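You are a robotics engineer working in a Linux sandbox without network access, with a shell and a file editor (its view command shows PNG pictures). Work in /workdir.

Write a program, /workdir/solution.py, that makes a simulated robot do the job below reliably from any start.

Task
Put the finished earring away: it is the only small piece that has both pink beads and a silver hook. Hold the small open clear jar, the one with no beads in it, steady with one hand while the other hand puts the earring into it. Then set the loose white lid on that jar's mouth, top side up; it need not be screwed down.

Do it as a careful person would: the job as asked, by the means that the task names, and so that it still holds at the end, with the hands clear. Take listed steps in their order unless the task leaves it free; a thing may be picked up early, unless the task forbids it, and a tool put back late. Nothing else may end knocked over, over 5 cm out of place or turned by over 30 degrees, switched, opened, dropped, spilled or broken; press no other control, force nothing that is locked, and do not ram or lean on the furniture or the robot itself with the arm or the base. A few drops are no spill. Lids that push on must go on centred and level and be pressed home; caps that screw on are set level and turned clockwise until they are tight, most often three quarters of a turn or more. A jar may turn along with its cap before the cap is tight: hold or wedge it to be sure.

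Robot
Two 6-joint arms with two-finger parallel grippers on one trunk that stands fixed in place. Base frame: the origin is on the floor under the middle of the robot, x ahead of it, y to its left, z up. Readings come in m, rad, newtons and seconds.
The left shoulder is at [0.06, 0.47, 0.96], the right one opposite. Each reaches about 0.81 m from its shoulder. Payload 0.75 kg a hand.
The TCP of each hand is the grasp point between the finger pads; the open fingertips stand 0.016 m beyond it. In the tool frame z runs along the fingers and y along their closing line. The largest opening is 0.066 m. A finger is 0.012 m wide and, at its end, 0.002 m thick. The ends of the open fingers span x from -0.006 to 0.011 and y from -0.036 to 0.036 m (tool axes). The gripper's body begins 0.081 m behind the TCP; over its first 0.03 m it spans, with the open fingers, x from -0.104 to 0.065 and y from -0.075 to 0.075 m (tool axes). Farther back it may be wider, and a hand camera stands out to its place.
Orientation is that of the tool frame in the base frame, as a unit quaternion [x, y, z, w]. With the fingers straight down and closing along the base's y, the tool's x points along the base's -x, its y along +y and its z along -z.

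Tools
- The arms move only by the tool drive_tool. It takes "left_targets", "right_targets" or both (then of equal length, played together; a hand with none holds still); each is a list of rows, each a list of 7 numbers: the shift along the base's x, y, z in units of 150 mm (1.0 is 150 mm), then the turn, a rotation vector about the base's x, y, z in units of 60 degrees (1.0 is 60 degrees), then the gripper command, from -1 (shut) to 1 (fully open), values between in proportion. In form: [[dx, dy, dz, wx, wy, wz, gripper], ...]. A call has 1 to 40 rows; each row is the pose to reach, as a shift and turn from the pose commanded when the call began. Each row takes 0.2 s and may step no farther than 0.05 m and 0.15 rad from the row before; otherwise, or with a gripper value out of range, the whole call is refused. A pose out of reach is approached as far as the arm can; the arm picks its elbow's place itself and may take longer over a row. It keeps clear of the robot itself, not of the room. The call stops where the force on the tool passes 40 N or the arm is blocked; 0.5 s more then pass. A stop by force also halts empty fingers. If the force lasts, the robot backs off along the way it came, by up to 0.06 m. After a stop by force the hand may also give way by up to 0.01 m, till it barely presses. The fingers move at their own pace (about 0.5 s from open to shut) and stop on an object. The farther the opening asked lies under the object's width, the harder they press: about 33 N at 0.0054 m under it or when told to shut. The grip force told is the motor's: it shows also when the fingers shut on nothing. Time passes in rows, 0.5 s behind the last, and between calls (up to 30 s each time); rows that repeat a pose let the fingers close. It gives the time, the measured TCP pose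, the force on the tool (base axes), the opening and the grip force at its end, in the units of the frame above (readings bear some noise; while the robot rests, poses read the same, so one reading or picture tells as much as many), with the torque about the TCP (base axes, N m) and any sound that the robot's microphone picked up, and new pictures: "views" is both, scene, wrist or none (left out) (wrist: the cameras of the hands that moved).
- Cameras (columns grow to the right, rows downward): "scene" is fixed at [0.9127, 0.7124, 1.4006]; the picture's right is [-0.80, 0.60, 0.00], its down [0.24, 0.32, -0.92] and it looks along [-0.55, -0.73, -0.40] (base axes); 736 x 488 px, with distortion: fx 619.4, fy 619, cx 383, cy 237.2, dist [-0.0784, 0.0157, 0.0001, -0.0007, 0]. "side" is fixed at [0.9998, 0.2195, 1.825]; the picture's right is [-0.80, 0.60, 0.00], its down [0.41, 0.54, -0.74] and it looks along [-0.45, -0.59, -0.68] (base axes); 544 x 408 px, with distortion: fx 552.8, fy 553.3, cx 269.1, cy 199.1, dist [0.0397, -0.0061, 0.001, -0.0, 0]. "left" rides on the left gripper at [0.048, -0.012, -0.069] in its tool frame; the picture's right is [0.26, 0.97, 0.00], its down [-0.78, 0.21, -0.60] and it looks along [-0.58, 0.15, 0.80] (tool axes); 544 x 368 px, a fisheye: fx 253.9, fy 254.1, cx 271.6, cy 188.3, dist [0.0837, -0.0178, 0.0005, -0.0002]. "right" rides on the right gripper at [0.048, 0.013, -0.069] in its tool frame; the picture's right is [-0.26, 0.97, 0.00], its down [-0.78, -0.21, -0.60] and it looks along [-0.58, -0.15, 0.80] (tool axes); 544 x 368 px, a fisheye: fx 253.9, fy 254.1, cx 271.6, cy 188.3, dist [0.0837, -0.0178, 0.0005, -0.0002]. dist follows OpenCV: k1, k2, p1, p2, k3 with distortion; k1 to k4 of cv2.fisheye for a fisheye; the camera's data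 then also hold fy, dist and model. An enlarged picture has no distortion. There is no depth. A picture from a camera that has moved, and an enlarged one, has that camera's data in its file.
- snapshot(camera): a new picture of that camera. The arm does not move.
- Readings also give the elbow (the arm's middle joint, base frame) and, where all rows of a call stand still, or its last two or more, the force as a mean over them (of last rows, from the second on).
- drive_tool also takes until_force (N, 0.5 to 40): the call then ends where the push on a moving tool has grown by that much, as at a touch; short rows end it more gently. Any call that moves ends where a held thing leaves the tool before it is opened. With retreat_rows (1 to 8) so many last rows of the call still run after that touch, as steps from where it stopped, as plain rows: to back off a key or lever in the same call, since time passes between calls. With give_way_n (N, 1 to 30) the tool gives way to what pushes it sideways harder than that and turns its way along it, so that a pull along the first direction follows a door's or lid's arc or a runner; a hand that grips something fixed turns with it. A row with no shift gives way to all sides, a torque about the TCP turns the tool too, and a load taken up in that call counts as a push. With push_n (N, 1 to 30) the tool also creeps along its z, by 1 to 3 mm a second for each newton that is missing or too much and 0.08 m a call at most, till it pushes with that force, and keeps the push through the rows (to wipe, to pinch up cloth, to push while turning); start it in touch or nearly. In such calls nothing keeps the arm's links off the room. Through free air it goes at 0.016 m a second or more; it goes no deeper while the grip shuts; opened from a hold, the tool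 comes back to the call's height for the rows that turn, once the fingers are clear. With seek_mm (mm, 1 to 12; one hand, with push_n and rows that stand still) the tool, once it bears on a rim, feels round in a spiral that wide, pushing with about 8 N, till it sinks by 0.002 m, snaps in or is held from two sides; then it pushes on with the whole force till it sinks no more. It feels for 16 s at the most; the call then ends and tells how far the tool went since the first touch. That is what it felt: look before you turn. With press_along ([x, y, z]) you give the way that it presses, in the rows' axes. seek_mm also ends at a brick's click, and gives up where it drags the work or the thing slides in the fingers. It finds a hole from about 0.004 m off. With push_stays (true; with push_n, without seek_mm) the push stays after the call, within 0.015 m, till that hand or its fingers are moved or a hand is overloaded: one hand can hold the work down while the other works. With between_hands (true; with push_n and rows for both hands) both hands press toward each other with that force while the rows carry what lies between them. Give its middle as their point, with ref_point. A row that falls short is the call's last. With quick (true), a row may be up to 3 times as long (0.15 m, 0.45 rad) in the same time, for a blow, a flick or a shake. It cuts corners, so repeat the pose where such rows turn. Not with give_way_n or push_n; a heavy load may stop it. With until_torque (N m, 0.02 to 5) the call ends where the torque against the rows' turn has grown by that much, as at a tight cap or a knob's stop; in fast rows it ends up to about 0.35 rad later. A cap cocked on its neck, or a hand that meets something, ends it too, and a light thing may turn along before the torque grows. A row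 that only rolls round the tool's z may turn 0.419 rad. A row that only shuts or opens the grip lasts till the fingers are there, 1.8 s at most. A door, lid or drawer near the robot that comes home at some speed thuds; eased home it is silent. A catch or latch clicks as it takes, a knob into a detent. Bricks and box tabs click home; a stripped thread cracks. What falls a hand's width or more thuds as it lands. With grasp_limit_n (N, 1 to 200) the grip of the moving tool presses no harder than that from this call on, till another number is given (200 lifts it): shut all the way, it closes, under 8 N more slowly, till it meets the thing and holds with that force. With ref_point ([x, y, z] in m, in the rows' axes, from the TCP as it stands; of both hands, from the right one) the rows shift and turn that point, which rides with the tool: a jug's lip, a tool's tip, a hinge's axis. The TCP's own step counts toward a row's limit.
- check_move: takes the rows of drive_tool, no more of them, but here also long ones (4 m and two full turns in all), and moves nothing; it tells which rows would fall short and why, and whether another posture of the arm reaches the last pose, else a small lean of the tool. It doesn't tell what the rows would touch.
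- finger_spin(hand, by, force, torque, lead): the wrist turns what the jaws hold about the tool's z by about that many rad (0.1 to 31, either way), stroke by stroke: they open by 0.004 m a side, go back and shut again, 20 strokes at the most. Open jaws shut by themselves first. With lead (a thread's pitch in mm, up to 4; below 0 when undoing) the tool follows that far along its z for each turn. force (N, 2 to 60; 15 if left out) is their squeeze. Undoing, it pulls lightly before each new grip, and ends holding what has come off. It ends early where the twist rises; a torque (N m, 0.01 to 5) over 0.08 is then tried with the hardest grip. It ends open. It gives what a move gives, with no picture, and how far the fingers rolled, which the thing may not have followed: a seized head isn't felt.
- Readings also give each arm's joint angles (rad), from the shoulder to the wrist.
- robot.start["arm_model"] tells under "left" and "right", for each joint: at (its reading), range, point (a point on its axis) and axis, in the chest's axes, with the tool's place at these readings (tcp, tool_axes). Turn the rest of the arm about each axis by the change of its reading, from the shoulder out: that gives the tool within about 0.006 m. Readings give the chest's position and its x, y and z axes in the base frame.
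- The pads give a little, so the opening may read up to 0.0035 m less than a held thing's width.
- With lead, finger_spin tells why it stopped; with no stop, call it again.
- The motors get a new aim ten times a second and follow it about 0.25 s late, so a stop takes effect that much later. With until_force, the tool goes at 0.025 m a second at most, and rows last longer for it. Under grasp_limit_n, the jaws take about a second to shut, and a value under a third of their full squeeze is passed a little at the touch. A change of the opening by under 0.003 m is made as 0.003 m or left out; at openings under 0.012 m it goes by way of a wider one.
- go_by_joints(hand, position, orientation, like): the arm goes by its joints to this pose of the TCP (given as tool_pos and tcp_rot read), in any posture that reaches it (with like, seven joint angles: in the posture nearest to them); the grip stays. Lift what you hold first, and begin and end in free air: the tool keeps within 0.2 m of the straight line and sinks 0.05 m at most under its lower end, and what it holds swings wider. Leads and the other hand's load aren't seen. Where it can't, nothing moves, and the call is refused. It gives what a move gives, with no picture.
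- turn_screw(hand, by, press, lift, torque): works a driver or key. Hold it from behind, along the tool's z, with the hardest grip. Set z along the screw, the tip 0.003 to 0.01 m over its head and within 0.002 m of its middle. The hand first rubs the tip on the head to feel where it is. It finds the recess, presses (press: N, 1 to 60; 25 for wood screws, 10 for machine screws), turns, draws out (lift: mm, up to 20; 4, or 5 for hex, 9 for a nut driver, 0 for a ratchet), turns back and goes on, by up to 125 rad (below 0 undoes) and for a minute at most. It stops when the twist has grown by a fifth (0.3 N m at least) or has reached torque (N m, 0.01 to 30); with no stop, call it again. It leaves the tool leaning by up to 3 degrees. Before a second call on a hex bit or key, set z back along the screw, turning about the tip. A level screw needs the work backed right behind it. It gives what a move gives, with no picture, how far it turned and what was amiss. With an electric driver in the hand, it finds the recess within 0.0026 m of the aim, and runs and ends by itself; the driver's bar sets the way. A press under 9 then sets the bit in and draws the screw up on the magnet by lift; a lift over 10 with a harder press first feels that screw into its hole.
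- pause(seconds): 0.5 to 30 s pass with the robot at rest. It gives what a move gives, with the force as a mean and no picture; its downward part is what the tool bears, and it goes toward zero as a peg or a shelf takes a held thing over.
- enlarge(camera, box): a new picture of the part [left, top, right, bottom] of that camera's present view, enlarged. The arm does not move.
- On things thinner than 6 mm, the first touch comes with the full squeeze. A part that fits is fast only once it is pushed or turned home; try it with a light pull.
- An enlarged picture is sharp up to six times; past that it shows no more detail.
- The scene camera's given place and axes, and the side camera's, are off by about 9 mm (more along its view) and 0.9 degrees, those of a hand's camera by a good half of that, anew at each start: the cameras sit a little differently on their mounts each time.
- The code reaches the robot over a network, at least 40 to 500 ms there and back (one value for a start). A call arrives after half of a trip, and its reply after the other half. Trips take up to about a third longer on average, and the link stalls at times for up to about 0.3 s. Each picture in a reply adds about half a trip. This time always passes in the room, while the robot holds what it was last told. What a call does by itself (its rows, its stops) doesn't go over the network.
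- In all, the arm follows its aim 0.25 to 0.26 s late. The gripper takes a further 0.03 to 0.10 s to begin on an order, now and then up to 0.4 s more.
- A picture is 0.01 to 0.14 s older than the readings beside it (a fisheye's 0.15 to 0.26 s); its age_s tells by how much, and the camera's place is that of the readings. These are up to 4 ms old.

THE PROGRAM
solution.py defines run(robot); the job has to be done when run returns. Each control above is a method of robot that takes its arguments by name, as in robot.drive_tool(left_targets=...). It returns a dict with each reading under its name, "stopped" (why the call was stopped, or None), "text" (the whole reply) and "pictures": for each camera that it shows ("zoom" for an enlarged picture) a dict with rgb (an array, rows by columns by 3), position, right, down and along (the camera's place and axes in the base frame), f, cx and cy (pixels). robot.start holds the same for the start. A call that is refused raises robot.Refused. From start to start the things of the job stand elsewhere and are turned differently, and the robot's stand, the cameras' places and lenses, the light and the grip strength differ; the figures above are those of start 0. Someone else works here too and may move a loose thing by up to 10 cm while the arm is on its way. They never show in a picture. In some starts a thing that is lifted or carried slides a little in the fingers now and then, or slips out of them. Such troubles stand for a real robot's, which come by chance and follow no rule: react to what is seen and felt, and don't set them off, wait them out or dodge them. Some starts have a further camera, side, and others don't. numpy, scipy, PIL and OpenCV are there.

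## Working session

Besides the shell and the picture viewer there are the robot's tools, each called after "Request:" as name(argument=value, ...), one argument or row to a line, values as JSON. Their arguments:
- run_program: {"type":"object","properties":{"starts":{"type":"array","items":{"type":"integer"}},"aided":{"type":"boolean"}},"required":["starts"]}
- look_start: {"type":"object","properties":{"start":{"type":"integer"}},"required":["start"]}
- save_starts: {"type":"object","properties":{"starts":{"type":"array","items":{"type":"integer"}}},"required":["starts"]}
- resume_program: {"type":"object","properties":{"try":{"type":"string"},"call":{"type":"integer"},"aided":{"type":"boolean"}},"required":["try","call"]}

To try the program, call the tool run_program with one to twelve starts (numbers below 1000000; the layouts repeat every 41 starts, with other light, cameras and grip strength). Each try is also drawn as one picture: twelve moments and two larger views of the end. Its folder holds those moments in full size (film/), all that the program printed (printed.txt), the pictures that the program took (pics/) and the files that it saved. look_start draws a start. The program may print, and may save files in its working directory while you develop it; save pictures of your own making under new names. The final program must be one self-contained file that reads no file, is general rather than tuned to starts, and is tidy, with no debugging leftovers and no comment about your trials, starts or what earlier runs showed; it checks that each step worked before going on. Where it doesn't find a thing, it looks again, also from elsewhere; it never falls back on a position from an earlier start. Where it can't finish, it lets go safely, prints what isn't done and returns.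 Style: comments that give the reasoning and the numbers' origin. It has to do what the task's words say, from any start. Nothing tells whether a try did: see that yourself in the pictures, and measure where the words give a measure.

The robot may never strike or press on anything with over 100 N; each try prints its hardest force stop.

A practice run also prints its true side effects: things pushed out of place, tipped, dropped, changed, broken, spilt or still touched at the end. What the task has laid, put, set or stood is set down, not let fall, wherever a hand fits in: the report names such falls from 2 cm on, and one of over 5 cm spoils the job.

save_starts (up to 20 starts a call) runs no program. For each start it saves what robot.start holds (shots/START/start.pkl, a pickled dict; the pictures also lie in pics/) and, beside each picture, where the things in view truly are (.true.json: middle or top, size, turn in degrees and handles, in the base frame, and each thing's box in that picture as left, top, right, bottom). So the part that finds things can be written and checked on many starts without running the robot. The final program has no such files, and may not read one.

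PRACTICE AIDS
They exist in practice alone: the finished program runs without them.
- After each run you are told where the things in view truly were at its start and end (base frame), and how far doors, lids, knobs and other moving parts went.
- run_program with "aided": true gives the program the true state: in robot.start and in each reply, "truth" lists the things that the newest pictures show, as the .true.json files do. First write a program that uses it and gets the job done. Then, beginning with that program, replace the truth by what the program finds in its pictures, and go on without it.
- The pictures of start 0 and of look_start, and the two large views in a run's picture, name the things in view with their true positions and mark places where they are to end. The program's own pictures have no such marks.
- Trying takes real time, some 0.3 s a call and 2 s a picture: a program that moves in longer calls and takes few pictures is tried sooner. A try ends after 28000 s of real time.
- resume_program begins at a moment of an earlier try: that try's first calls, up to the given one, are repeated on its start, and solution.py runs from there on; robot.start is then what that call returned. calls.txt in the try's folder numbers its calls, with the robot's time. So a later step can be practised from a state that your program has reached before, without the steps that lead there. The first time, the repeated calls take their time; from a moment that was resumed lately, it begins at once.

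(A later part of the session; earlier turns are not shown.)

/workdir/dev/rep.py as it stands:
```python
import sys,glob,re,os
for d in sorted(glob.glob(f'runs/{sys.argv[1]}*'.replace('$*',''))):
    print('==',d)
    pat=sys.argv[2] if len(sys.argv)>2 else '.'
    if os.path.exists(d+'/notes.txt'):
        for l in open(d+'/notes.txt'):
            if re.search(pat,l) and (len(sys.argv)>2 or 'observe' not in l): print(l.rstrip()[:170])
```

Request:
run_program(
  starts=[18,19,22,23,24,25,26,27,28,29],
  aided=true,
)

```text
start 18: the program ran to its end; ended at 200 s after 103 calls; force stops 0; side effects: none; picture: runs/042_start18/film.png
truly, at the start (base frame, m): spare bead jar middle [0.445, -0.055, 0.789], turned 141.0 degrees; bead earring middle [0.335, -0.188, 0.761], turned 98.0 degrees; jar lid middle [0.38, 0.07, 0.766], turned -90.0 degrees; bead drop middle [0.35, -0.183, 0.763], turned to -60.6 degrees (shut -125.0, open 125.0); round-nose pliers handle middle [0.482, -0.155, 0.766], turned to -0.0 degrees (shut 0.0, open 15.0); ear hook middle [0.555, 0.026, 0.761], turned -29.0 degrees; round-nose pliers middle [0.507, -0.152, 0.766], turned -90.0 degrees; ear hook middle [0.571, 0.0, 0.761], turned -5.0 degrees; bead link middle [0.572, 0.013, 0.763], turned 66.0 degrees; ear hook middle [0.57, -0.005, 0.761], turned -92.0 degrees; ear hook middle [0.571, -0.031, 0.761], turned 9.0 degrees; ear hook middle [0.57, -0.031, 0.761], turned -166.0 degrees; sorting dish middle [0.53, 0.28, 0.772], turned -90.0 degrees
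truly, at the end (base frame, m): spare bead jar middle [0.455, -0.064, 0.789], turned 149.0 degrees; bead earring middle [0.449, -0.067, 0.765], turned 105.0 degrees; jar lid middle [0.455, -0.064, 0.818], turned -105.0 degrees; kitchen scale tare button middle [0.474, 0.515, 0.779], slid to -0.0 (shut 0.0, open 0.002); sorting dish middle [0.53, 0.28, 0.772], turned -90.0 degrees; sorting dish middle [0.55, -0.3, 0.772], turned -90.0 degrees; brass bangle middle [0.57, -0.47, 0.762], turned -90.0 degrees; sponge middle [0.53, -0.58, 0.776]; steel bangle middle [0.6, -0.385, 0.762], turned -90.0 degrees; sorting dish middle [0.61, 0.37, 0.772], turned -90.0 degrees; round-nose pliers handle middle [0.482, -0.155, 0.766], turned to -0.0 degrees (shut 0.0, open 15.0); kitchen scale middle [0.56, 0.57, 0.769], turned -90.0 degrees; round-nose pliers middle [0.507, -0.152, 0.766], turned -90.0 degrees; head pin middle [0.526, 0.163, 0.761], turned 169.0 degrees; head pin middle [0.539, 0.163, 0.761], turned -178.0 degrees; head pin middle [0.543, 0.164, 0.761], turned -174.0 degrees
truly, parts that move: bead drop turns from -125 (shut) to 125 (open) degrees: -60.6 at the start, -124.9 to -11.5 on the way, -124.9 at the end; round-nose pliers handle turns from 0 (shut) to 15 (open) degrees: -0 at the start, -0 to -0 on the way, -0 at the end; kitchen scale tare button slides from 0 (shut) to 2 (open) mm: -0 at the start, -0 to -0 on the way, -0 at the end; flat-nose pliers handle turns from 0 (shut) to 24 (open) degrees: -0 at the start, -0 to -0 on the way, -0 at the end; hook eye turns from 0 (shut) to 70 (open) degrees: -0 at the start, -0 to -0 on the way, -0 at the end; hook eye turns from 0 (shut) to 70 (open) degrees: -0 at the start, -0 to -0 on the way, -0 at the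 end; hook eye turns from 0 (shut) to 70 (open) degrees: -0 at the start, -0 to -0 on the way, -0 at the end; hook eye turns from 0 (shut) to 70 (open) degrees: -0 at the start, -0 to -0 on the way, -0 at the end
the lid has not caught on the neck

start 19: the program ran to its end; ended at 243 s after 100 calls; force stops 0; side effects: none; picture: runs/042_start19/film.png
truly, at the start (base frame, m): spare bead jar middle [0.341, 0.013, 0.789], turned -134.0 degrees; bead earring middle [0.347, -0.058, 0.761], turned -136.0 degrees; jar lid middle [0.38, 0.12, 0.766], turned -90.0 degrees; bead drop middle [0.334, -0.049, 0.763], turned to -60.6 degrees (shut -125.0, open 125.0); round-nose pliers handle middle [0.482, -0.105, 0.766], turned to -0.0 degrees (shut 0.0, open 15.0); round-nose pliers middle [0.507, -0.101, 0.766], turned -90.0 degrees; sorting dish middle [0.55, -0.25, 0.772], turned -90.0 degrees; flat-nose pliers handle middle [0.684, -0.025, 0.764], turned to -0.0 degrees (shut 0.0, open 24.0); flat-nose pliers middle [0.689, -0.064, 0.765], turned -90.0 degrees; steel bangle middle [0.6, -0.335, 0.762], turned -90.0 degrees; heart charm middle [0.7, -0.172, 0.77], turned 20.0 degrees
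truly, at the end (base frame, m): spare bead jar middle [0.347, 0.015, 0.789], turned -134.0 degrees; bead earring middle [0.356, 0.022, 0.765], turned 174.0 degrees; jar lid middle [0.347, 0.015, 0.818], turned -134.0 degrees; sorting dish middle [0.53, 0.33, 0.772], turned -90.0 degrees; sponge middle [0.53, -0.53, 0.776]; brass bangle middle [0.57, -0.42, 0.762], turned -90.0 degrees; sorting dish middle [0.55, -0.25, 0.772], turned -90.0 degrees; head pin middle [0.535, 0.216, 0.761], turned 178.0 degrees; sorting dish middle [0.61, 0.42, 0.772], turned -90.0 degrees; steel bangle middle [0.6, -0.335, 0.762], turned -90.0 degrees; kitchen scale middle [0.56, 0.62, 0.769], turned -90.0 degrees; round-nose pliers handle middle [0.482, -0.105, 0.766], turned to -0.0 degrees (shut 0.0, open 15.0); round-nose pliers middle [0.507, -0.101, 0.766], turned -90.0 degrees; water jug middle [0.58, -0.675, 0.832], turned -70.0 degrees; bead drop middle [0.342, 0.029, 0.767], turned to 81.9 degrees (shut -125.0, open 125.0)
truly, parts that move: bead drop turns from -125 (shut) to 125 (open) degrees: -60.6 at the start, -61.9 to 81.9 on the way, 81.9 at the end; round-nose pliers handle turns from 0 (shut) to 15 (open) degrees: -0 at the start, -0 to -0 on the way, -0 at the end; flat-nose pliers handle turns from 0 (shut) to 24 (open) degrees: -0 at the start, -0 to -0 on the way, -0 at the end; kitchen scale tare button slides from 0 (shut) to 2 (open) mm: -0 at the start, -0 to -0 on the way, -0 at the end

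start 22: the program ran to its end; ended at 274 s after 127 calls; force stops 0; side effects: none; picture: runs/042_start22/film.png
truly, at the start (base frame, m): spare bead jar middle [0.475, -0.089, 0.789], turned 51.0 degrees; bead earring middle [0.406, -0.151, 0.761], turned -164.0 degrees; jar lid middle [0.43, 0.17, 0.766], turned -90.0 degrees; bead drop middle [0.4, -0.136, 0.763], turned to -60.6 degrees (shut -125.0, open 125.0); round-nose pliers handle middle [0.532, -0.055, 0.766], turned to -0.0 degrees (shut 0.0, open 15.0); round-nose pliers middle [0.557, -0.052, 0.766], turned -90.0 degrees; sorting dish middle [0.6, -0.2, 0.772], turned -90.0 degrees
truly, at the end (base frame, m): spare bead jar middle [0.464, -0.043, 0.789], turned 48.0 degrees; bead earring middle [0.462, -0.036, 0.765], turned -109.0 degrees; jar lid middle [0.464, -0.043, 0.818], turned -15.0 degrees; sorting dish middle [0.58, 0.38, 0.772], turned -90.0 degrees; sponge middle [0.58, -0.48, 0.776]; head pin middle [0.576, 0.263, 0.761], turned 169.0 degrees; brass bangle middle [0.62, -0.37, 0.762], turned -90.0 degrees; sorting dish middle [0.6, -0.2, 0.772], turned -90.0 degrees; water jug middle [0.63, -0.625, 0.832], turned -70.0 degrees; steel bangle middle [0.65, -0.285, 0.762], turned -90.0 degrees; sorting dish middle [0.66, 0.47, 0.772], turned -90.0 degrees
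truly, parts that move: bead drop turns from -125 (shut) to 125 (open) degrees: -60.6 at the start, -125 to -11.4 on the way, -124.4 at the end; round-nose pliers handle turns from 0 (shut) to 15 (open) degrees: -0 at the start, -0 to -0 on the way, -0 at the end; flat-nose pliers handle turns from 0 (shut) to 24 (open) degrees: -0 at the start, -0 to -0 on the way, -0 at the end; resin lamp key slides from 0 (shut) to 2 (open) mm: -0 at the start, -0 to -0 on the way, -0 at the end; kitchen scale tare button slides from 0 (shut) to 2 (open) mm: -0 at the start, -0 to -0 on the way, -0 at the end

start 23: the program ran to its end; ended at 269 s after 116 calls; force stops 0; side effects: none; picture: runs/042_start23/film.png
truly, at the start (base frame, m): spare bead jar middle [0.48, -0.085, 0.789], turned 61.0 degrees; bead earring middle [0.411, -0.058, 0.761], turned -110.0 degrees; jar lid middle [0.43, 0.12, 0.766], turned -90.0 degrees; bead drop middle [0.396, -0.055, 0.763], turned to -60.6 degrees (shut -125.0, open 125.0); ear hook middle [0.593, 0.155, 0.761], turned -35.0 degrees; ear hook middle [0.605, 0.076, 0.761], turned -29.0 degrees; ear hook middle [0.621, 0.05, 0.761], turned -5.0 degrees; bead link middle [0.622, 0.063, 0.763], turned 66.0 degrees; ear hook middle [0.62, 0.045, 0.761], turned -92.0 degrees; ear hook middle [0.633, 0.137, 0.761], turned -151.0 degrees; round-nose pliers handle middle [0.532, -0.105, 0.766], turned to -0.0 degrees (shut 0.0, open 15.0); ear hook middle [0.621, 0.019, 0.761], turned 9.0 degrees; ear hook middle [0.62, 0.019, 0.761], turned -166.0 degrees; round-nose pliers middle [0.557, -0.102, 0.766], turned -90.0 degrees; sorting dish middle [0.58, 0.33, 0.772], turned -90.0 degrees; bead link middle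 [0.678, 0.109, 0.763], turned 145.0 degrees
truly, at the end (base frame, m): spare bead jar middle [0.41, 0.007, 0.789], turned 75.0 degrees; bead earring middle [0.405, 0.004, 0.765], turned 130.0 degrees; jar lid middle [0.41, 0.007, 0.818], turned -103.0 degrees; kitchen scale tare button middle [0.524, 0.565, 0.779], slid to -0.0 (shut 0.0, open 0.002); sorting dish middle [0.58, 0.33, 0.772], turned -90.0 degrees; sponge middle [0.58, -0.53, 0.776]; brass bangle middle [0.62, -0.42, 0.762], turned -90.0 degrees; sorting dish middle [0.6, -0.25, 0.772], turned -90.0 degrees; head pin middle [0.601, 0.215, 0.761], turned -165.0 degrees; sorting dish middle [0.66, 0.42, 0.772], turned -90.0 degrees; steel bangle middle [0.65, -0.335, 0.762], turned -90.0 degrees; round-nose pliers handle middle [0.532, -0.105, 0.766], turned to -0.0 degrees (shut 0.0, open 15.0); ear hook middle [0.593, 0.155, 0.761], turned -35.0 degrees; kitchen scale middle [0.61, 0.62, 0.769], turned -90.0 degrees; round-nose pliers middle [0.557, -0.102, 0.766], turned -90.0 degrees
truly, parts that move: bead drop turns from -125 (shut) to 125 (open) degrees: -60.6 at the start, -124.8 to -12.4 on the way, -124.8 at the end; round-nose pliers handle turns from 0 (shut) to 15 (open) degrees: -0 at the start, -0 to -0 on the way, -0 at the end; kitchen scale tare button slides from 0 (shut) to 2 (open) mm: -0 at the start, -0 to -0 on the way, -0 at the end; flat-nose pliers handle turns from 0 (shut) to 24 (open) degrees: -0 at the start, -0 to -0 on the way, -0 at the end; pin end turns from 0 (shut) to 85 (open) degrees: -0 at the start, -0 to -0 on the way, -0 at the end; pin end turns from 0 (shut) to 85 (open) degrees: -0 at the start, -0 to -0 on the way, -0 at the end; pin end turns from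 0 (shut) to 85 (open) degrees: -0 at the start, -0 to -0 on the way, -0 at the end; pin end turns from 0 (shut) to 85 (open) degrees: 0 at the start, 0 to 0 on the way, 0 at the end
the jar is not where it was: starting the step over

start 24: the program ran to its end; ended at 216 s after 86 calls; force stops 0; side effects: none; picture: runs/042_start24/film.png
truly, at the start (base frame, m): spare bead jar middle [0.45, 0.087, 0.789], turned 48.0 degrees; jar lid middle [0.38, 0.17, 0.766], turned -90.0 degrees; bead drop middle [0.349, -0.018, 0.763], turned to -60.6 degrees (shut -125.0, open 125.0); round-nose pliers handle middle [0.482, -0.055, 0.766], turned to -0.0 degrees (shut 0.0, open 15.0); round-nose pliers middle [0.507, -0.051, 0.766], turned -90.0 degrees; sorting dish middle [0.53, 0.38, 0.772], turned -90.0 degrees; bead link middle [0.572, 0.113, 0.763], turned 66.0 degrees; sorting dish middle [0.55, -0.2, 0.772], turned -90.0 degrees; bead link middle [0.628, 0.159, 0.763], turned 145.0 degrees
truly, at the end (base frame, m): spare bead jar middle [0.449, 0.082, 0.789], turned 47.0 degrees; bead earring middle [0.442, 0.083, 0.765], turned 55.0 degrees; jar lid middle [0.449, 0.082, 0.818], turned -131.0 degrees; sorting dish middle [0.53, 0.38, 0.772], turned -90.0 degrees; sponge middle [0.53, -0.48, 0.776]; brass bangle middle [0.57, -0.37, 0.762], turned -90.0 degrees; head pin middle [0.547, 0.263, 0.761], turned -169.0 degrees; sorting dish middle [0.61, 0.47, 0.772], turned -90.0 degrees; water jug middle [0.58, -0.625, 0.832], turned -70.0 degrees; sorting dish middle [0.55, -0.2, 0.772], turned -90.0 degrees; steel bangle middle [0.6, -0.285, 0.762], turned -90.0 degrees; bead drop middle [0.435, 0.087, 0.767], turned to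 -124.2 degrees (shut -125.0, open 125.0); kitchen scale middle [0.56, 0.67, 0.769], turned -90.0 degrees
truly, parts that move: bead drop turns from -125 (shut) to 125 (open) degrees: -60.6 at the start, -125 to -6.1 on the way, -124.2 at the end; round-nose pliers handle turns from 0 (shut) to 15 (open) degrees: -0 at the start, -0 to -0 on the way, -0 at the end; flat-nose pliers handle turns from 0 (shut) to 24 (open) degrees: -0 at the start, -0 to -0 on the way, -0 at the end; hook eye turns from 0 (shut) to 70 (open) degrees: -0 at the start, -0 to -0 on the way, -0 at the end; hook eye turns from 0 (shut) to 70 (open) degrees: -0 at the start, -0 to -0 on the way, -0 at the end; hook eye turns from 0 (shut) to 70 (open) degrees: -0 at the start, -0 to -0 on the way, -0 at the end; hook eye turns from 0 (shut) to 70 (open) degrees: -0 at the start, -0 to -0 on the way, -0 at the end; hook eye turns from 0 (shut) to 70 (open) degrees: -0 at the start, -0 to -0 on the way, -0 at the end

start 25: the program ran to its end; ended at 168 s after 86 calls; force stops 0; side effects: none; picture: runs/042_start25/film.png
truly, at the start (base frame, m): spare bead jar middle [0.336, -0.029, 0.789], turned 97.0 degrees; bead earring middle [0.497, -0.13, 0.761], turned -157.0 degrees; jar lid middle [0.43, 0.07, 0.766], turned -90.0 degrees; bead drop middle [0.488, -0.116, 0.763], turned to -60.6 degrees (shut -125.0, open 125.0); round-nose pliers handle middle [0.532, -0.155, 0.766], turned to -0.0 degrees (shut 0.0, open 15.0); round-nose pliers middle [0.557, -0.152, 0.766], turned -90.0 degrees; ear hook middle [0.605, 0.026, 0.761], turned -29.0 degrees; sorting dish middle [0.58, 0.28, 0.772], turned -90.0 degrees; ear hook middle [0.633, 0.087, 0.761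], turned -151.0 degrees; sorting dish middle [0.6, -0.3, 0.772], turned -90.0 degrees; bead link middle [0.622, 0.013, 0.763], turned 66.0 degrees; ear hook middle [0.621, 0.0, 0.761], turned -5.0 degrees; ear hook middle [0.62, -0.005, 0.761], turned -92.0 degrees; ear hook middle [0.621, -0.031, 0.761], turned 9.0 degrees; ear hook middle [0.62, -0.031, 0.761], turned -166.0 degrees; faceted bead middle [0.663, 0.167, 0.762], turned 67.0 degrees
truly, at the end (base frame, m): spare bead jar middle [0.327, 0.061, 0.789], turned 98.0 degrees; bead earring middle [0.326, 0.067, 0.765], turned -123.0 degrees; jar lid middle [0.327, 0.061, 0.818], turned -99.0 degrees; kitchen scale tare button middle [0.524, 0.515, 0.779], slid to -0.0 (shut 0.0, open 0.002); sorting dish middle [0.58, 0.28, 0.772], turned -90.0 degrees; sorting dish middle [0.6, -0.3, 0.772], turned -90.0 degrees; brass bangle middle [0.62, -0.47, 0.762], turned -90.0 degrees; round-nose pliers handle middle [0.532, -0.155, 0.766], turned to -0.0 degrees (shut 0.0, open 15.0); sponge middle [0.58, -0.58, 0.776]; bead drop middle [0.32, 0.073, 0.767], turned to -122.4 degrees (shut -125.0, open 125.0); round-nose pliers middle [0.557, -0.152, 0.766], turned -90.0 degrees; steel bangle middle [0.65, -0.385, 0.762], turned -90.0 degrees; kitchen scale middle [0.61, 0.57, 0.769], turned -90.0 degrees; sorting dish middle [0.66, 0.37, 0.772], turned -90.0 degrees; head pin middle [0.576, 0.163, 0.761], turned 169.0 degrees; head pin middle [0.585, 0.166, 0.761], turned 178.0 degrees
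truly, parts that move: bead drop turns from -125 (shut) to 125 (open) degrees: -60.6 at the start, -122.7 to -14.3 on the way, -122.4 at the end; round-nose pliers handle turns from 0 (shut) to 15 (open) degrees: -0 at the start, -0 to -0 on the way, -0 at the end; kitchen scale tare button slides from 0 (shut) to 2 (open) mm: -0 at the start, -0 to -0 on the way, -0 at the end; flat-nose pliers handle turns from 0 (shut) to 24 (open) degrees: -0 at the start, -0 to -0 on the way, -0 at the end; hook eye turns from 0 (shut) to 70 (open) degrees: -0 at the start, -0 to -0 on the way, -0 at the end

start 26: the program ran to its end; ended at 182 s after 92 calls; force stops 0; side effects: none; picture: runs/042_start26/film.png
truly, at the start (base frame, m): spare bead jar middle [0.445, -0.078, 0.789], turned 129.0 degrees; bead earring middle [0.369, -0.115, 0.761], turned -176.0 degrees; jar lid middle [0.38, 0.07, 0.766], turned -90.0 degrees; head pin middle [0.518, 0.164, 0.761], turned 160.0 degrees; head pin middle [0.522, 0.164, 0.761], turned 164.0 degrees; head pin middle [0.526, 0.163, 0.761], turned 169.0 degrees; ear hook middle [0.543, 0.105, 0.761], turned -35.0 degrees; bead drop middle [0.366, -0.1, 0.763], turned to -60.6 degrees (shut -125.0, open 125.0); head pin middle [0.535, 0.166, 0.761], turned 178.0 degrees; head pin middle [0.543, 0.164, 0.761], turned -174.0 degrees; head pin middle [0.547, 0.163, 0.761], turned -169.0 degrees; bead link middle [0.572, 0.013, 0.763], turned 66.0 degrees; sorting dish middle [0.53, 0.28, 0.772], turned -90.0 degrees; ear hook middle [0.57, -0.005, 0.761], turned -92.0 degrees; round-nose pliers handle middle [0.482, -0.155, 0.766], turned to -0.0 degrees (shut 0.0, open 15.0); ear hook middle [0.57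, -0.031, 0.761], turned -166.0 degrees
truly, at the end (base frame, m): spare bead jar middle [0.451, -0.082, 0.789], turned 129.0 degrees; bead earring middle [0.448, -0.086, 0.765], turned 106.0 degrees; jar lid middle [0.451, -0.082, 0.818], turned -103.0 degrees; kitchen scale tare button middle [0.474, 0.515, 0.779], slid to -0.0 (shut 0.0, open 0.002); sorting dish middle [0.53, 0.28, 0.772], turned -90.0 degrees; sorting dish middle [0.55, -0.3, 0.772], turned -90.0 degrees; brass bangle middle [0.57, -0.47, 0.762], turned -90.0 degrees; sponge middle [0.53, -0.58, 0.776]; steel bangle middle [0.6, -0.385, 0.762], turned -90.0 degrees; sorting dish middle [0.61, 0.37, 0.772], turned -90.0 degrees; round-nose pliers handle middle [0.482, -0.155, 0.766], turned to -0.0 degrees (shut 0.0, open 15.0); kitchen scale middle [0.56, 0.57, 0.769], turned -90.0 degrees; round-nose pliers middle [0.507, -0.152, 0.766], turned -90.0 degrees; head pin middle [0.518, 0.164, 0.761], turned 160.0 degrees; head pin middle [0.522, 0.164, 0.761], turned 164.0 degrees; head pin middle [0.526, 0.163, 0.761], turned 169.0 degrees
truly, parts that move: bead drop turns from -125 (shut) to 125 (open) degrees: -60.6 at the start, -121.4 to -18.9 on the way, -121.4 at the end; round-nose pliers handle turns from 0 (shut) to 15 (open) degrees: -0 at the start, -0 to -0 on the way, -0 at the end; hook eye turns from 0 (shut) to 70 (open) degrees: -0 at the start, -0 to -0 on the way, -0 at the end; hook eye turns from 0 (shut) to 70 (open) degrees: -0 at the start, -0 to -0 on the way, -0 at the end; hook eye turns from 0 (shut) to 70 (open) degrees: -0 at the start, -0 to -0 on the way, -0 at the end; kitchen scale tare button slides from 0 (shut) to 2 (open) mm: -0 at the start, -0 to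 -0 on the way, -0 at the end; hook eye turns from 0 (shut) to 70 (open) degrees: -0 at the start, -0 to -0 on the way, -0 at the end; hook eye turns from 0 (shut) to 70 (open) degrees: -0 at the start, -0 to -0 on the way, -0 at the end

start 27: the program ran to its end; ended at 256 s after 129 calls; force stops 0; side effects: none; picture: runs/042_start27/film.png
truly, at the start (base frame, m): spare bead jar middle [0.483, -0.119, 0.789], turned -6.0 degrees; bead earring middle [0.476, -0.173, 0.761], turned 93.0 degrees; jar lid middle [0.43, 0.07, 0.766], turned -90.0 degrees; bead drop middle [0.491, -0.17, 0.763], turned to -60.6 degrees (shut -125.0, open 125.0); head pin middle [0.568, 0.164, 0.761], turned 160.0 degrees; head pin middle [0.572, 0.164, 0.761], turned 164.0 degrees; head pin middle [0.576, 0.163, 0.761], turned 169.0 degrees; head pin middle [0.581, 0.163, 0.761], turned 174.0 degrees; head pin middle [0.585, 0.166, 0.761], turned 178.0 degrees; head pin middle [0.589, 0.163, 0.761], turned -178.0 degrees; round-nose pliers handle middle [0.532, -0.155, 0.766], turned to -0.0 degrees (shut 0.0, open 15.0); bead link middle [0.622, 0.013, 0.763], turned 66.0 degrees; round-nose pliers middle [0.557, -0.152, 0.766], turned -90.0 degrees; sorting dish middle [0.58, 0.28, 0.772], turned -90.0 degrees; sorting dish middle [0.6, -0.3, 0.772], turned -90.0 degrees
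truly, at the end (base frame, m): spare bead jar middle [0.462, -0.041, 0.789], turned -10.0 degrees; bead earring middle [0.457, -0.045, 0.765], turned 89.0 degrees; jar lid middle [0.462, -0.041, 0.818], turned -81.0 degrees; kitchen scale tare button middle [0.524, 0.515, 0.779], slid to -0.0 (shut 0.0, open 0.002); sorting dish middle [0.58, 0.28, 0.772], turned -90.0 degrees; sorting dish middle [0.6, -0.3, 0.772], turned -90.0 degrees; brass bangle middle [0.62, -0.47, 0.762], turned -90.0 degrees; sponge middle [0.58, -0.58, 0.776]; round-nose pliers handle middle [0.532, -0.155, 0.766], turned to -0.0 degrees (shut 0.0, open 15.0); steel bangle middle [0.65, -0.385, 0.762], turned -90.0 degrees; kitchen scale middle [0.61, 0.57, 0.769], turned -90.0 degrees; sorting dish middle [0.66, 0.37, 0.772], turned -90.0 degrees; round-nose pliers middle [0.557, -0.152, 0.766], turned -90.0 degrees; head pin middle [0.568, 0.164, 0.761], turned 160.0 degrees; head pin middle [0.572, 0.164, 0.761], turned 164.0 degrees; head pin middle [0.576, 0.163, 0.761], turned 169.0 degrees
truly, parts that move: bead drop turns from -125 (shut) to 125 (open) degrees: -60.6 at the start, -125 to -11.9 on the way, -124.7 at the end; round-nose pliers handle turns from 0 (shut) to 15 (open) degrees: -0 at the start, -0 to -0 on the way, -0 at the end; flat-nose pliers handle turns from 0 (shut) to 24 (open) degrees: -0 at the start, -0 to -0 on the way, -0 at the end; kitchen scale tare button slides from 0 (shut) to 2 (open) mm: -0 at the start, -0 to -0 on the way, -0 at the end; hook eye turns from 0 (shut) to 70 (open) degrees: -0 at the start, -0 to -0 on the way, -0 at the end; hook eye turns from 0 (shut) to 70 (open) degrees: -0 at the start, -0 to -0 on the way, -0 at the end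; hook eye turns from 0 (shut) to 70 (open) degrees: -0 at the start, -0 to -0 on the way, -0 at the end; hook eye turns from 0 (shut) to 70 (open) degrees: -0 at the start, -0 to -0 on the way, -0 at the end

start 28: the program ran to its end; ended at 194 s after 86 calls; force stops 0; side effects: none; picture: runs/042_start28/film.png
truly, at the start (base frame, m): spare bead jar middle [0.476, -0.03, 0.789], turned 163.0 degrees; bead earring middle [0.508, -0.191, 0.761], turned 24.0 degrees; jar lid middle [0.43, 0.17, 0.766], turned -90.0 degrees; round-nose pliers handle middle [0.532, -0.055, 0.766], turned to -0.0 degrees (shut 0.0, open 15.0); ear hook middle [0.605, 0.126, 0.761], turned -29.0 degrees; round-nose pliers middle [0.557, -0.052, 0.766], turned -90.0 degrees; ear hook middle [0.593, 0.205, 0.761], turned -35.0 degrees; bead link middle [0.622, 0.113, 0.763], turned 66.0 degrees; head pin middle [0.568, 0.264, 0.761], turned 160.0 degrees; head pin middle [0.572, 0.264, 0.761], turned 164.0 degrees; head pin middle [0.576, 0.263, 0.761], turned 169.0 degrees; head pin middle [0.581, 0.263, 0.761], turned 174.0 degrees; head pin middle [0.585, 0.266, 0.761], turned 178.0 degrees; head pin middle [0.589, 0.263, 0.761], turned -178.0 degrees; head pin middle [0.593, 0.264, 0.761], turned -174.0 degrees; ear hook middle [0.633, 0.187, 0.761], turned -151.0 degrees
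truly, at the end (base frame, m): spare bead jar middle [0.474, -0.032, 0.789], turned 162.0 degrees; bead earring middle [0.47, -0.034, 0.765], turned 115.0 degrees; jar lid middle [0.474, -0.032, 0.818], turned 167.0 degrees; sponge middle [0.58, -0.48, 0.776]; sorting dish middle [0.58, 0.38, 0.772], turned -90.0 degrees; head pin middle [0.568, 0.264, 0.761], turned 160.0 degrees; head pin middle [0.572, 0.264, 0.761], turned 164.0 degrees; kitchen scale tare button middle [0.524, 0.615, 0.779], slid to -0.0 (shut 0.0, open 0.002); head pin middle [0.576, 0.263, 0.761], turned 169.0 degrees; brass bangle middle [0.62, -0.37, 0.762], turned -90.0 degrees; head pin middle [0.581, 0.263, 0.761], turned 174.0 degrees; head pin middle [0.585, 0.266, 0.761], turned 178.0 degrees; head pin middle [0.589, 0.263, 0.761], turned -178.0 degrees; head pin middle [0.593, 0.264, 0.761], turned -174.0 degrees; head pin middle [0.597, 0.263, 0.761], turned -169.0 degrees; head pin middle [0.601, 0.265, 0.761], turned -165.0 degrees
truly, parts that move: round-nose pliers handle turns from 0 (shut) to 15 (open) degrees: -0 at the start, -0 to -0 on the way, -0 at the end; bead drop turns from -125 (shut) to 125 (open) degrees: -60.6 at the start, -123.7 to -9 on the way, -119.6 at the end; kitchen scale tare button slides from 0 (shut) to 2 (open) mm: -0 at the start, -0 to -0 on the way, -0 at the end; flat-nose pliers handle turns from 0 (shut) to 24 (open) degrees: -0 at the start, -0 to -0 on the way, -0 at the end; cleaner time key slides from 0 (shut) to 2 (open) mm: -0 at the start, -0 to -0 on the way, -0 at the end; hook eye turns from 0 (shut) to 70 (open) degrees: -0 at the start, -0 to -0 on the way, -0 at the end

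start 29: the program ran to its end; ended at 187 s after 91 calls; force stops 0; side effects: none; picture: runs/042_start29/film.png
truly, at the start (base frame, m): spare bead jar middle [0.337, 0.024, 0.789], turned 119.0 degrees; bead earring middle [0.41, -0.155, 0.761], turned -83.0 degrees; jar lid middle [0.43, 0.17, 0.766], turned -90.0 degrees; bead drop middle [0.394, -0.16, 0.763], turned to -60.6 degrees (shut -125.0, open 125.0); round-nose pliers handle middle [0.532, -0.055, 0.766], turned to -0.0 degrees (shut 0.0, open 15.0); round-nose pliers middle [0.557, -0.052, 0.766], turned -90.0 degrees
truly, at the end (base frame, m): spare bead jar middle [0.345, 0.028, 0.789], turned 119.0 degrees; bead earring middle [0.342, 0.023, 0.765], turned 136.0 degrees; jar lid middle [0.345, 0.028, 0.818], turned -107.0 degrees; sorting dish middle [0.58, 0.38, 0.772], turned -90.0 degrees; sponge middle [0.58, -0.48, 0.776]; kitchen scale tare button middle [0.524, 0.615, 0.779], slid to -0.0 (shut 0.0, open 0.002); brass bangle middle [0.62, -0.37, 0.762], turned -90.0 degrees; ear hook middle [0.593, 0.205, 0.761], turned -35.0 degrees; sorting dish middle [0.6, -0.2, 0.772], turned -90.0 degrees; sorting dish middle [0.66, 0.47, 0.772], turned -90.0 degrees; water jug middle [0.63, -0.625, 0.832], turned -70.0 degrees; steel bangle middle [0.65, -0.285, 0.762], turned -90.0 degrees; faceted bead middle [0.666, 0.284, 0.762], turned 24.0 degrees; faceted bead middle [0.663, 0.267, 0.762], turned 67.0 degrees
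truly, parts that move: bead drop turns from -125 (shut) to 125 (open) degrees: -60.6 at the start, -125 to -14.2 on the way, -124.9 at the end; round-nose pliers handle turns from 0 (shut) to 15 (open) degrees: -0 at the start, -0 to -0 on the way, -0 at the end; kitchen scale tare button slides from 0 (shut) to 2 (open) mm: -0 at the start, -0 to -0 on the way, -0 at the end
```

```bash
cd /workdir; python dev/rep.py 042 "hooked|true lid-jar.* [23][0-9]\.|==|!!|seated|pink| at " | cut -c1-110
```

```text
== runs/042_start18
 at [ 0.7  8.9 -5.2]
pink 0.0 4.125
   true lid-jar (rad,tan,z) [ 0.1  1.4 32. ] jar [450. -58. 790.]
 hooked [4.6 0.6 2.7] 0.426 0.361
!! not hooked
   true lid-jar (rad,tan,z) [ 0.7  0.7 34. ] jar [455. -65. 789.]
 hooked [-1.2 -1.7 -3.8] 0.509 0.372
   true lid-jar (rad,tan,z) [ 0.  0. 29.] jar [455. -64. 789.]
 seated [ 0.6  1.8 -1.3] -1.197 1.163 0.837
== runs/042_start19
 at [-2.   9.1 -1.9]
pink 0.0 8.949
   true lid-jar (rad,tan,z) [ 0.  0. 37.] jar [347.  15. 789.]
 hooked [-0.6 -0.   1.3] 0.491 0.394
   true lid-jar (rad,tan,z) [ 0.  0. 29.] jar [347.  15. 789.]
 seated [ 0.   0.5 -1. ] -0.976 3.623 0.718
== runs/042_start22
 at [-0.9  8.1 -4.5]
pink 0.0 0.105
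   true lid-jar (rad,tan,z) [-21.5  30.7 124. ] jar [466. -41. 789.]
   true lid-jar (rad,tan,z) [-21.5  30.7 124. ] jar [466. -41. 789.]
   true lid-jar (rad,tan,z) [-0.1  1.4 37. ] jar [463. -42. 789.]
 hooked [-0.1 -0.8  0. ] 0.694 0.5
   true lid-jar (rad,tan,z) [ 0.  0. 29.] jar [464. -43. 789.]
 seated [ 1.9  1.  -0.7] -0.841 0.261 0.765
== runs/042_start23
!! the jar is not where it was
 at [-2.3  8.4 -7.8]
pink 0.0 4.154
   true lid-jar (rad,tan,z) [ 0.5 23.3 94. ] jar [412.   9. 789.]
   true lid-jar (rad,tan,z) [ 1.2 22.6 94. ] jar [412.   9. 789.]
   true lid-jar (rad,tan,z) [-0.1  1.4 36. ] jar [409.   6. 789.]
 hooked [-0.5 -0.6 -0.9] 0.546 0.389
   true lid-jar (rad,tan,z) [ 0.  0. 29.] jar [410.   7. 789.]
 seated [ 2.7  0.9 -0.1] -0.21 0.982 0.697
== runs/042_start24
 at [ 3.9  7.1 -3.2]
pink 0.0 4.842
   true lid-jar (rad,tan,z) [-16.   25.4  93. ] jar [452.  87. 789.]
   true lid-jar (rad,tan,z) [-16.   25.4  93. ] jar [452.  87. 789.]
   true lid-jar (rad,tan,z) [ 8.3 21.5 70. ] jar [452.  87. 789.]
   true lid-jar (rad,tan,z) [ 8.3 21.5 70. ] jar [452.  87. 789.]
   true lid-jar (rad,tan,z) [ 0.8  0.6 37. ] jar [449.  83. 789.]
 hooked [-0.6 -1.3 -0.1] 0.556 0.433
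   true lid-jar (rad,tan,z) [ 0.  0. 29.] jar [449.  82. 789.]
 seated [-1.1  0.1  1. ] 0.987 1.004 0.774
== runs/042_start25
 at [ 0.9  7.8 -4.9]
pink 0.0 5.754
   true lid-jar (rad,tan,z) [ 0.4 -1.3 36. ] jar [328.  61. 789.]
 hooked [-0.4  0.4  0.3] 0.435 0.339
   true lid-jar (rad,tan,z) [ 0.  0. 29.] jar [327.  61. 789.]
 seated [-0.7  0.1 -1. ] -0.957 2.052 0.77
== runs/042_start26
 at [-0.9  8.2 -4.9]
pink 0.0 3.971
   true lid-jar (rad,tan,z) [-0.6  0.8 36. ] jar [451. -81. 789.]
 hooked [-0.1  0.8  1.8] 0.537 0.422
   true lid-jar (rad,tan,z) [ 0.  0. 29.] jar [451. -82. 789.]
 seated [ 0.5 -0.3 -0.6] -0.549 0.598 0.872
== runs/042_start27
 at [-1.7  7.6 -2.9]
pink 0.0 0.592
   true lid-jar (rad,tan,z) [-24.1  23.3 110. ] jar [459. -36. 789.]
   true lid-jar (rad,tan,z) [-24.1  23.3 110. ] jar [459. -36. 789.]
   true lid-jar (rad,tan,z) [-0.6  0.8 36. ] jar [463. -41. 789.]
 hooked [-0.4 -0.5  0.1] 0.639 0.45
   true lid-jar (rad,tan,z) [ 0.  0. 29.] jar [462. -41. 789.]
 seated [-2.   0.2 -1.2] -1.214 0.147 0.795
== runs/042_start28
 at [-0.7  8.4 -2.2]
pink 0.0 4.208
   true lid-jar (rad,tan,z) [-26.   31.8 111. ] jar [478. -31. 789.]
   true lid-jar (rad,tan,z) [-26.   31.8 111. ] jar [478. -31. 789.]
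   true lid-jar (rad,tan,z) [-0.8  2.1 34. ] jar [473. -33. 789.]
 hooked [-1.  -0.8 -1.6] 0.509 0.389
   true lid-jar (rad,tan,z) [ 0.  0. 29.] jar [474. -32. 789.]
 seated [0.8 1.  0.4] 0.405 0.515 0.847
== runs/042_start29
 at [ 0.4  9.  -5.8]
pink 0.0 3.54
   true lid-jar (rad,tan,z) [-10.8 -23.7  94. ] jar [340.  24. 789.]
   true lid-jar (rad,tan,z) [-10.8 -23.7  94. ] jar [340.  24. 789.]
   true lid-jar (rad,tan,z) [  0.8 -10.3  72. ] jar [340.  24. 789.]
   true lid-jar (rad,tan,z) [  0.8 -10.3  72. ] jar [340.  24. 789.]
   true lid-jar (rad,tan,z) [-0.5 -0.9 37. ] jar [345.  28. 789.]
 hooked [ 0.2 -1.1  2.1] 0.5 0.361
   true lid-jar (rad,tan,z) [ 0.  0. 29.] jar [345.  28. 789.]
 seated [ 0.3  0.6 -0.8] -0.745 0.919 0.744
```

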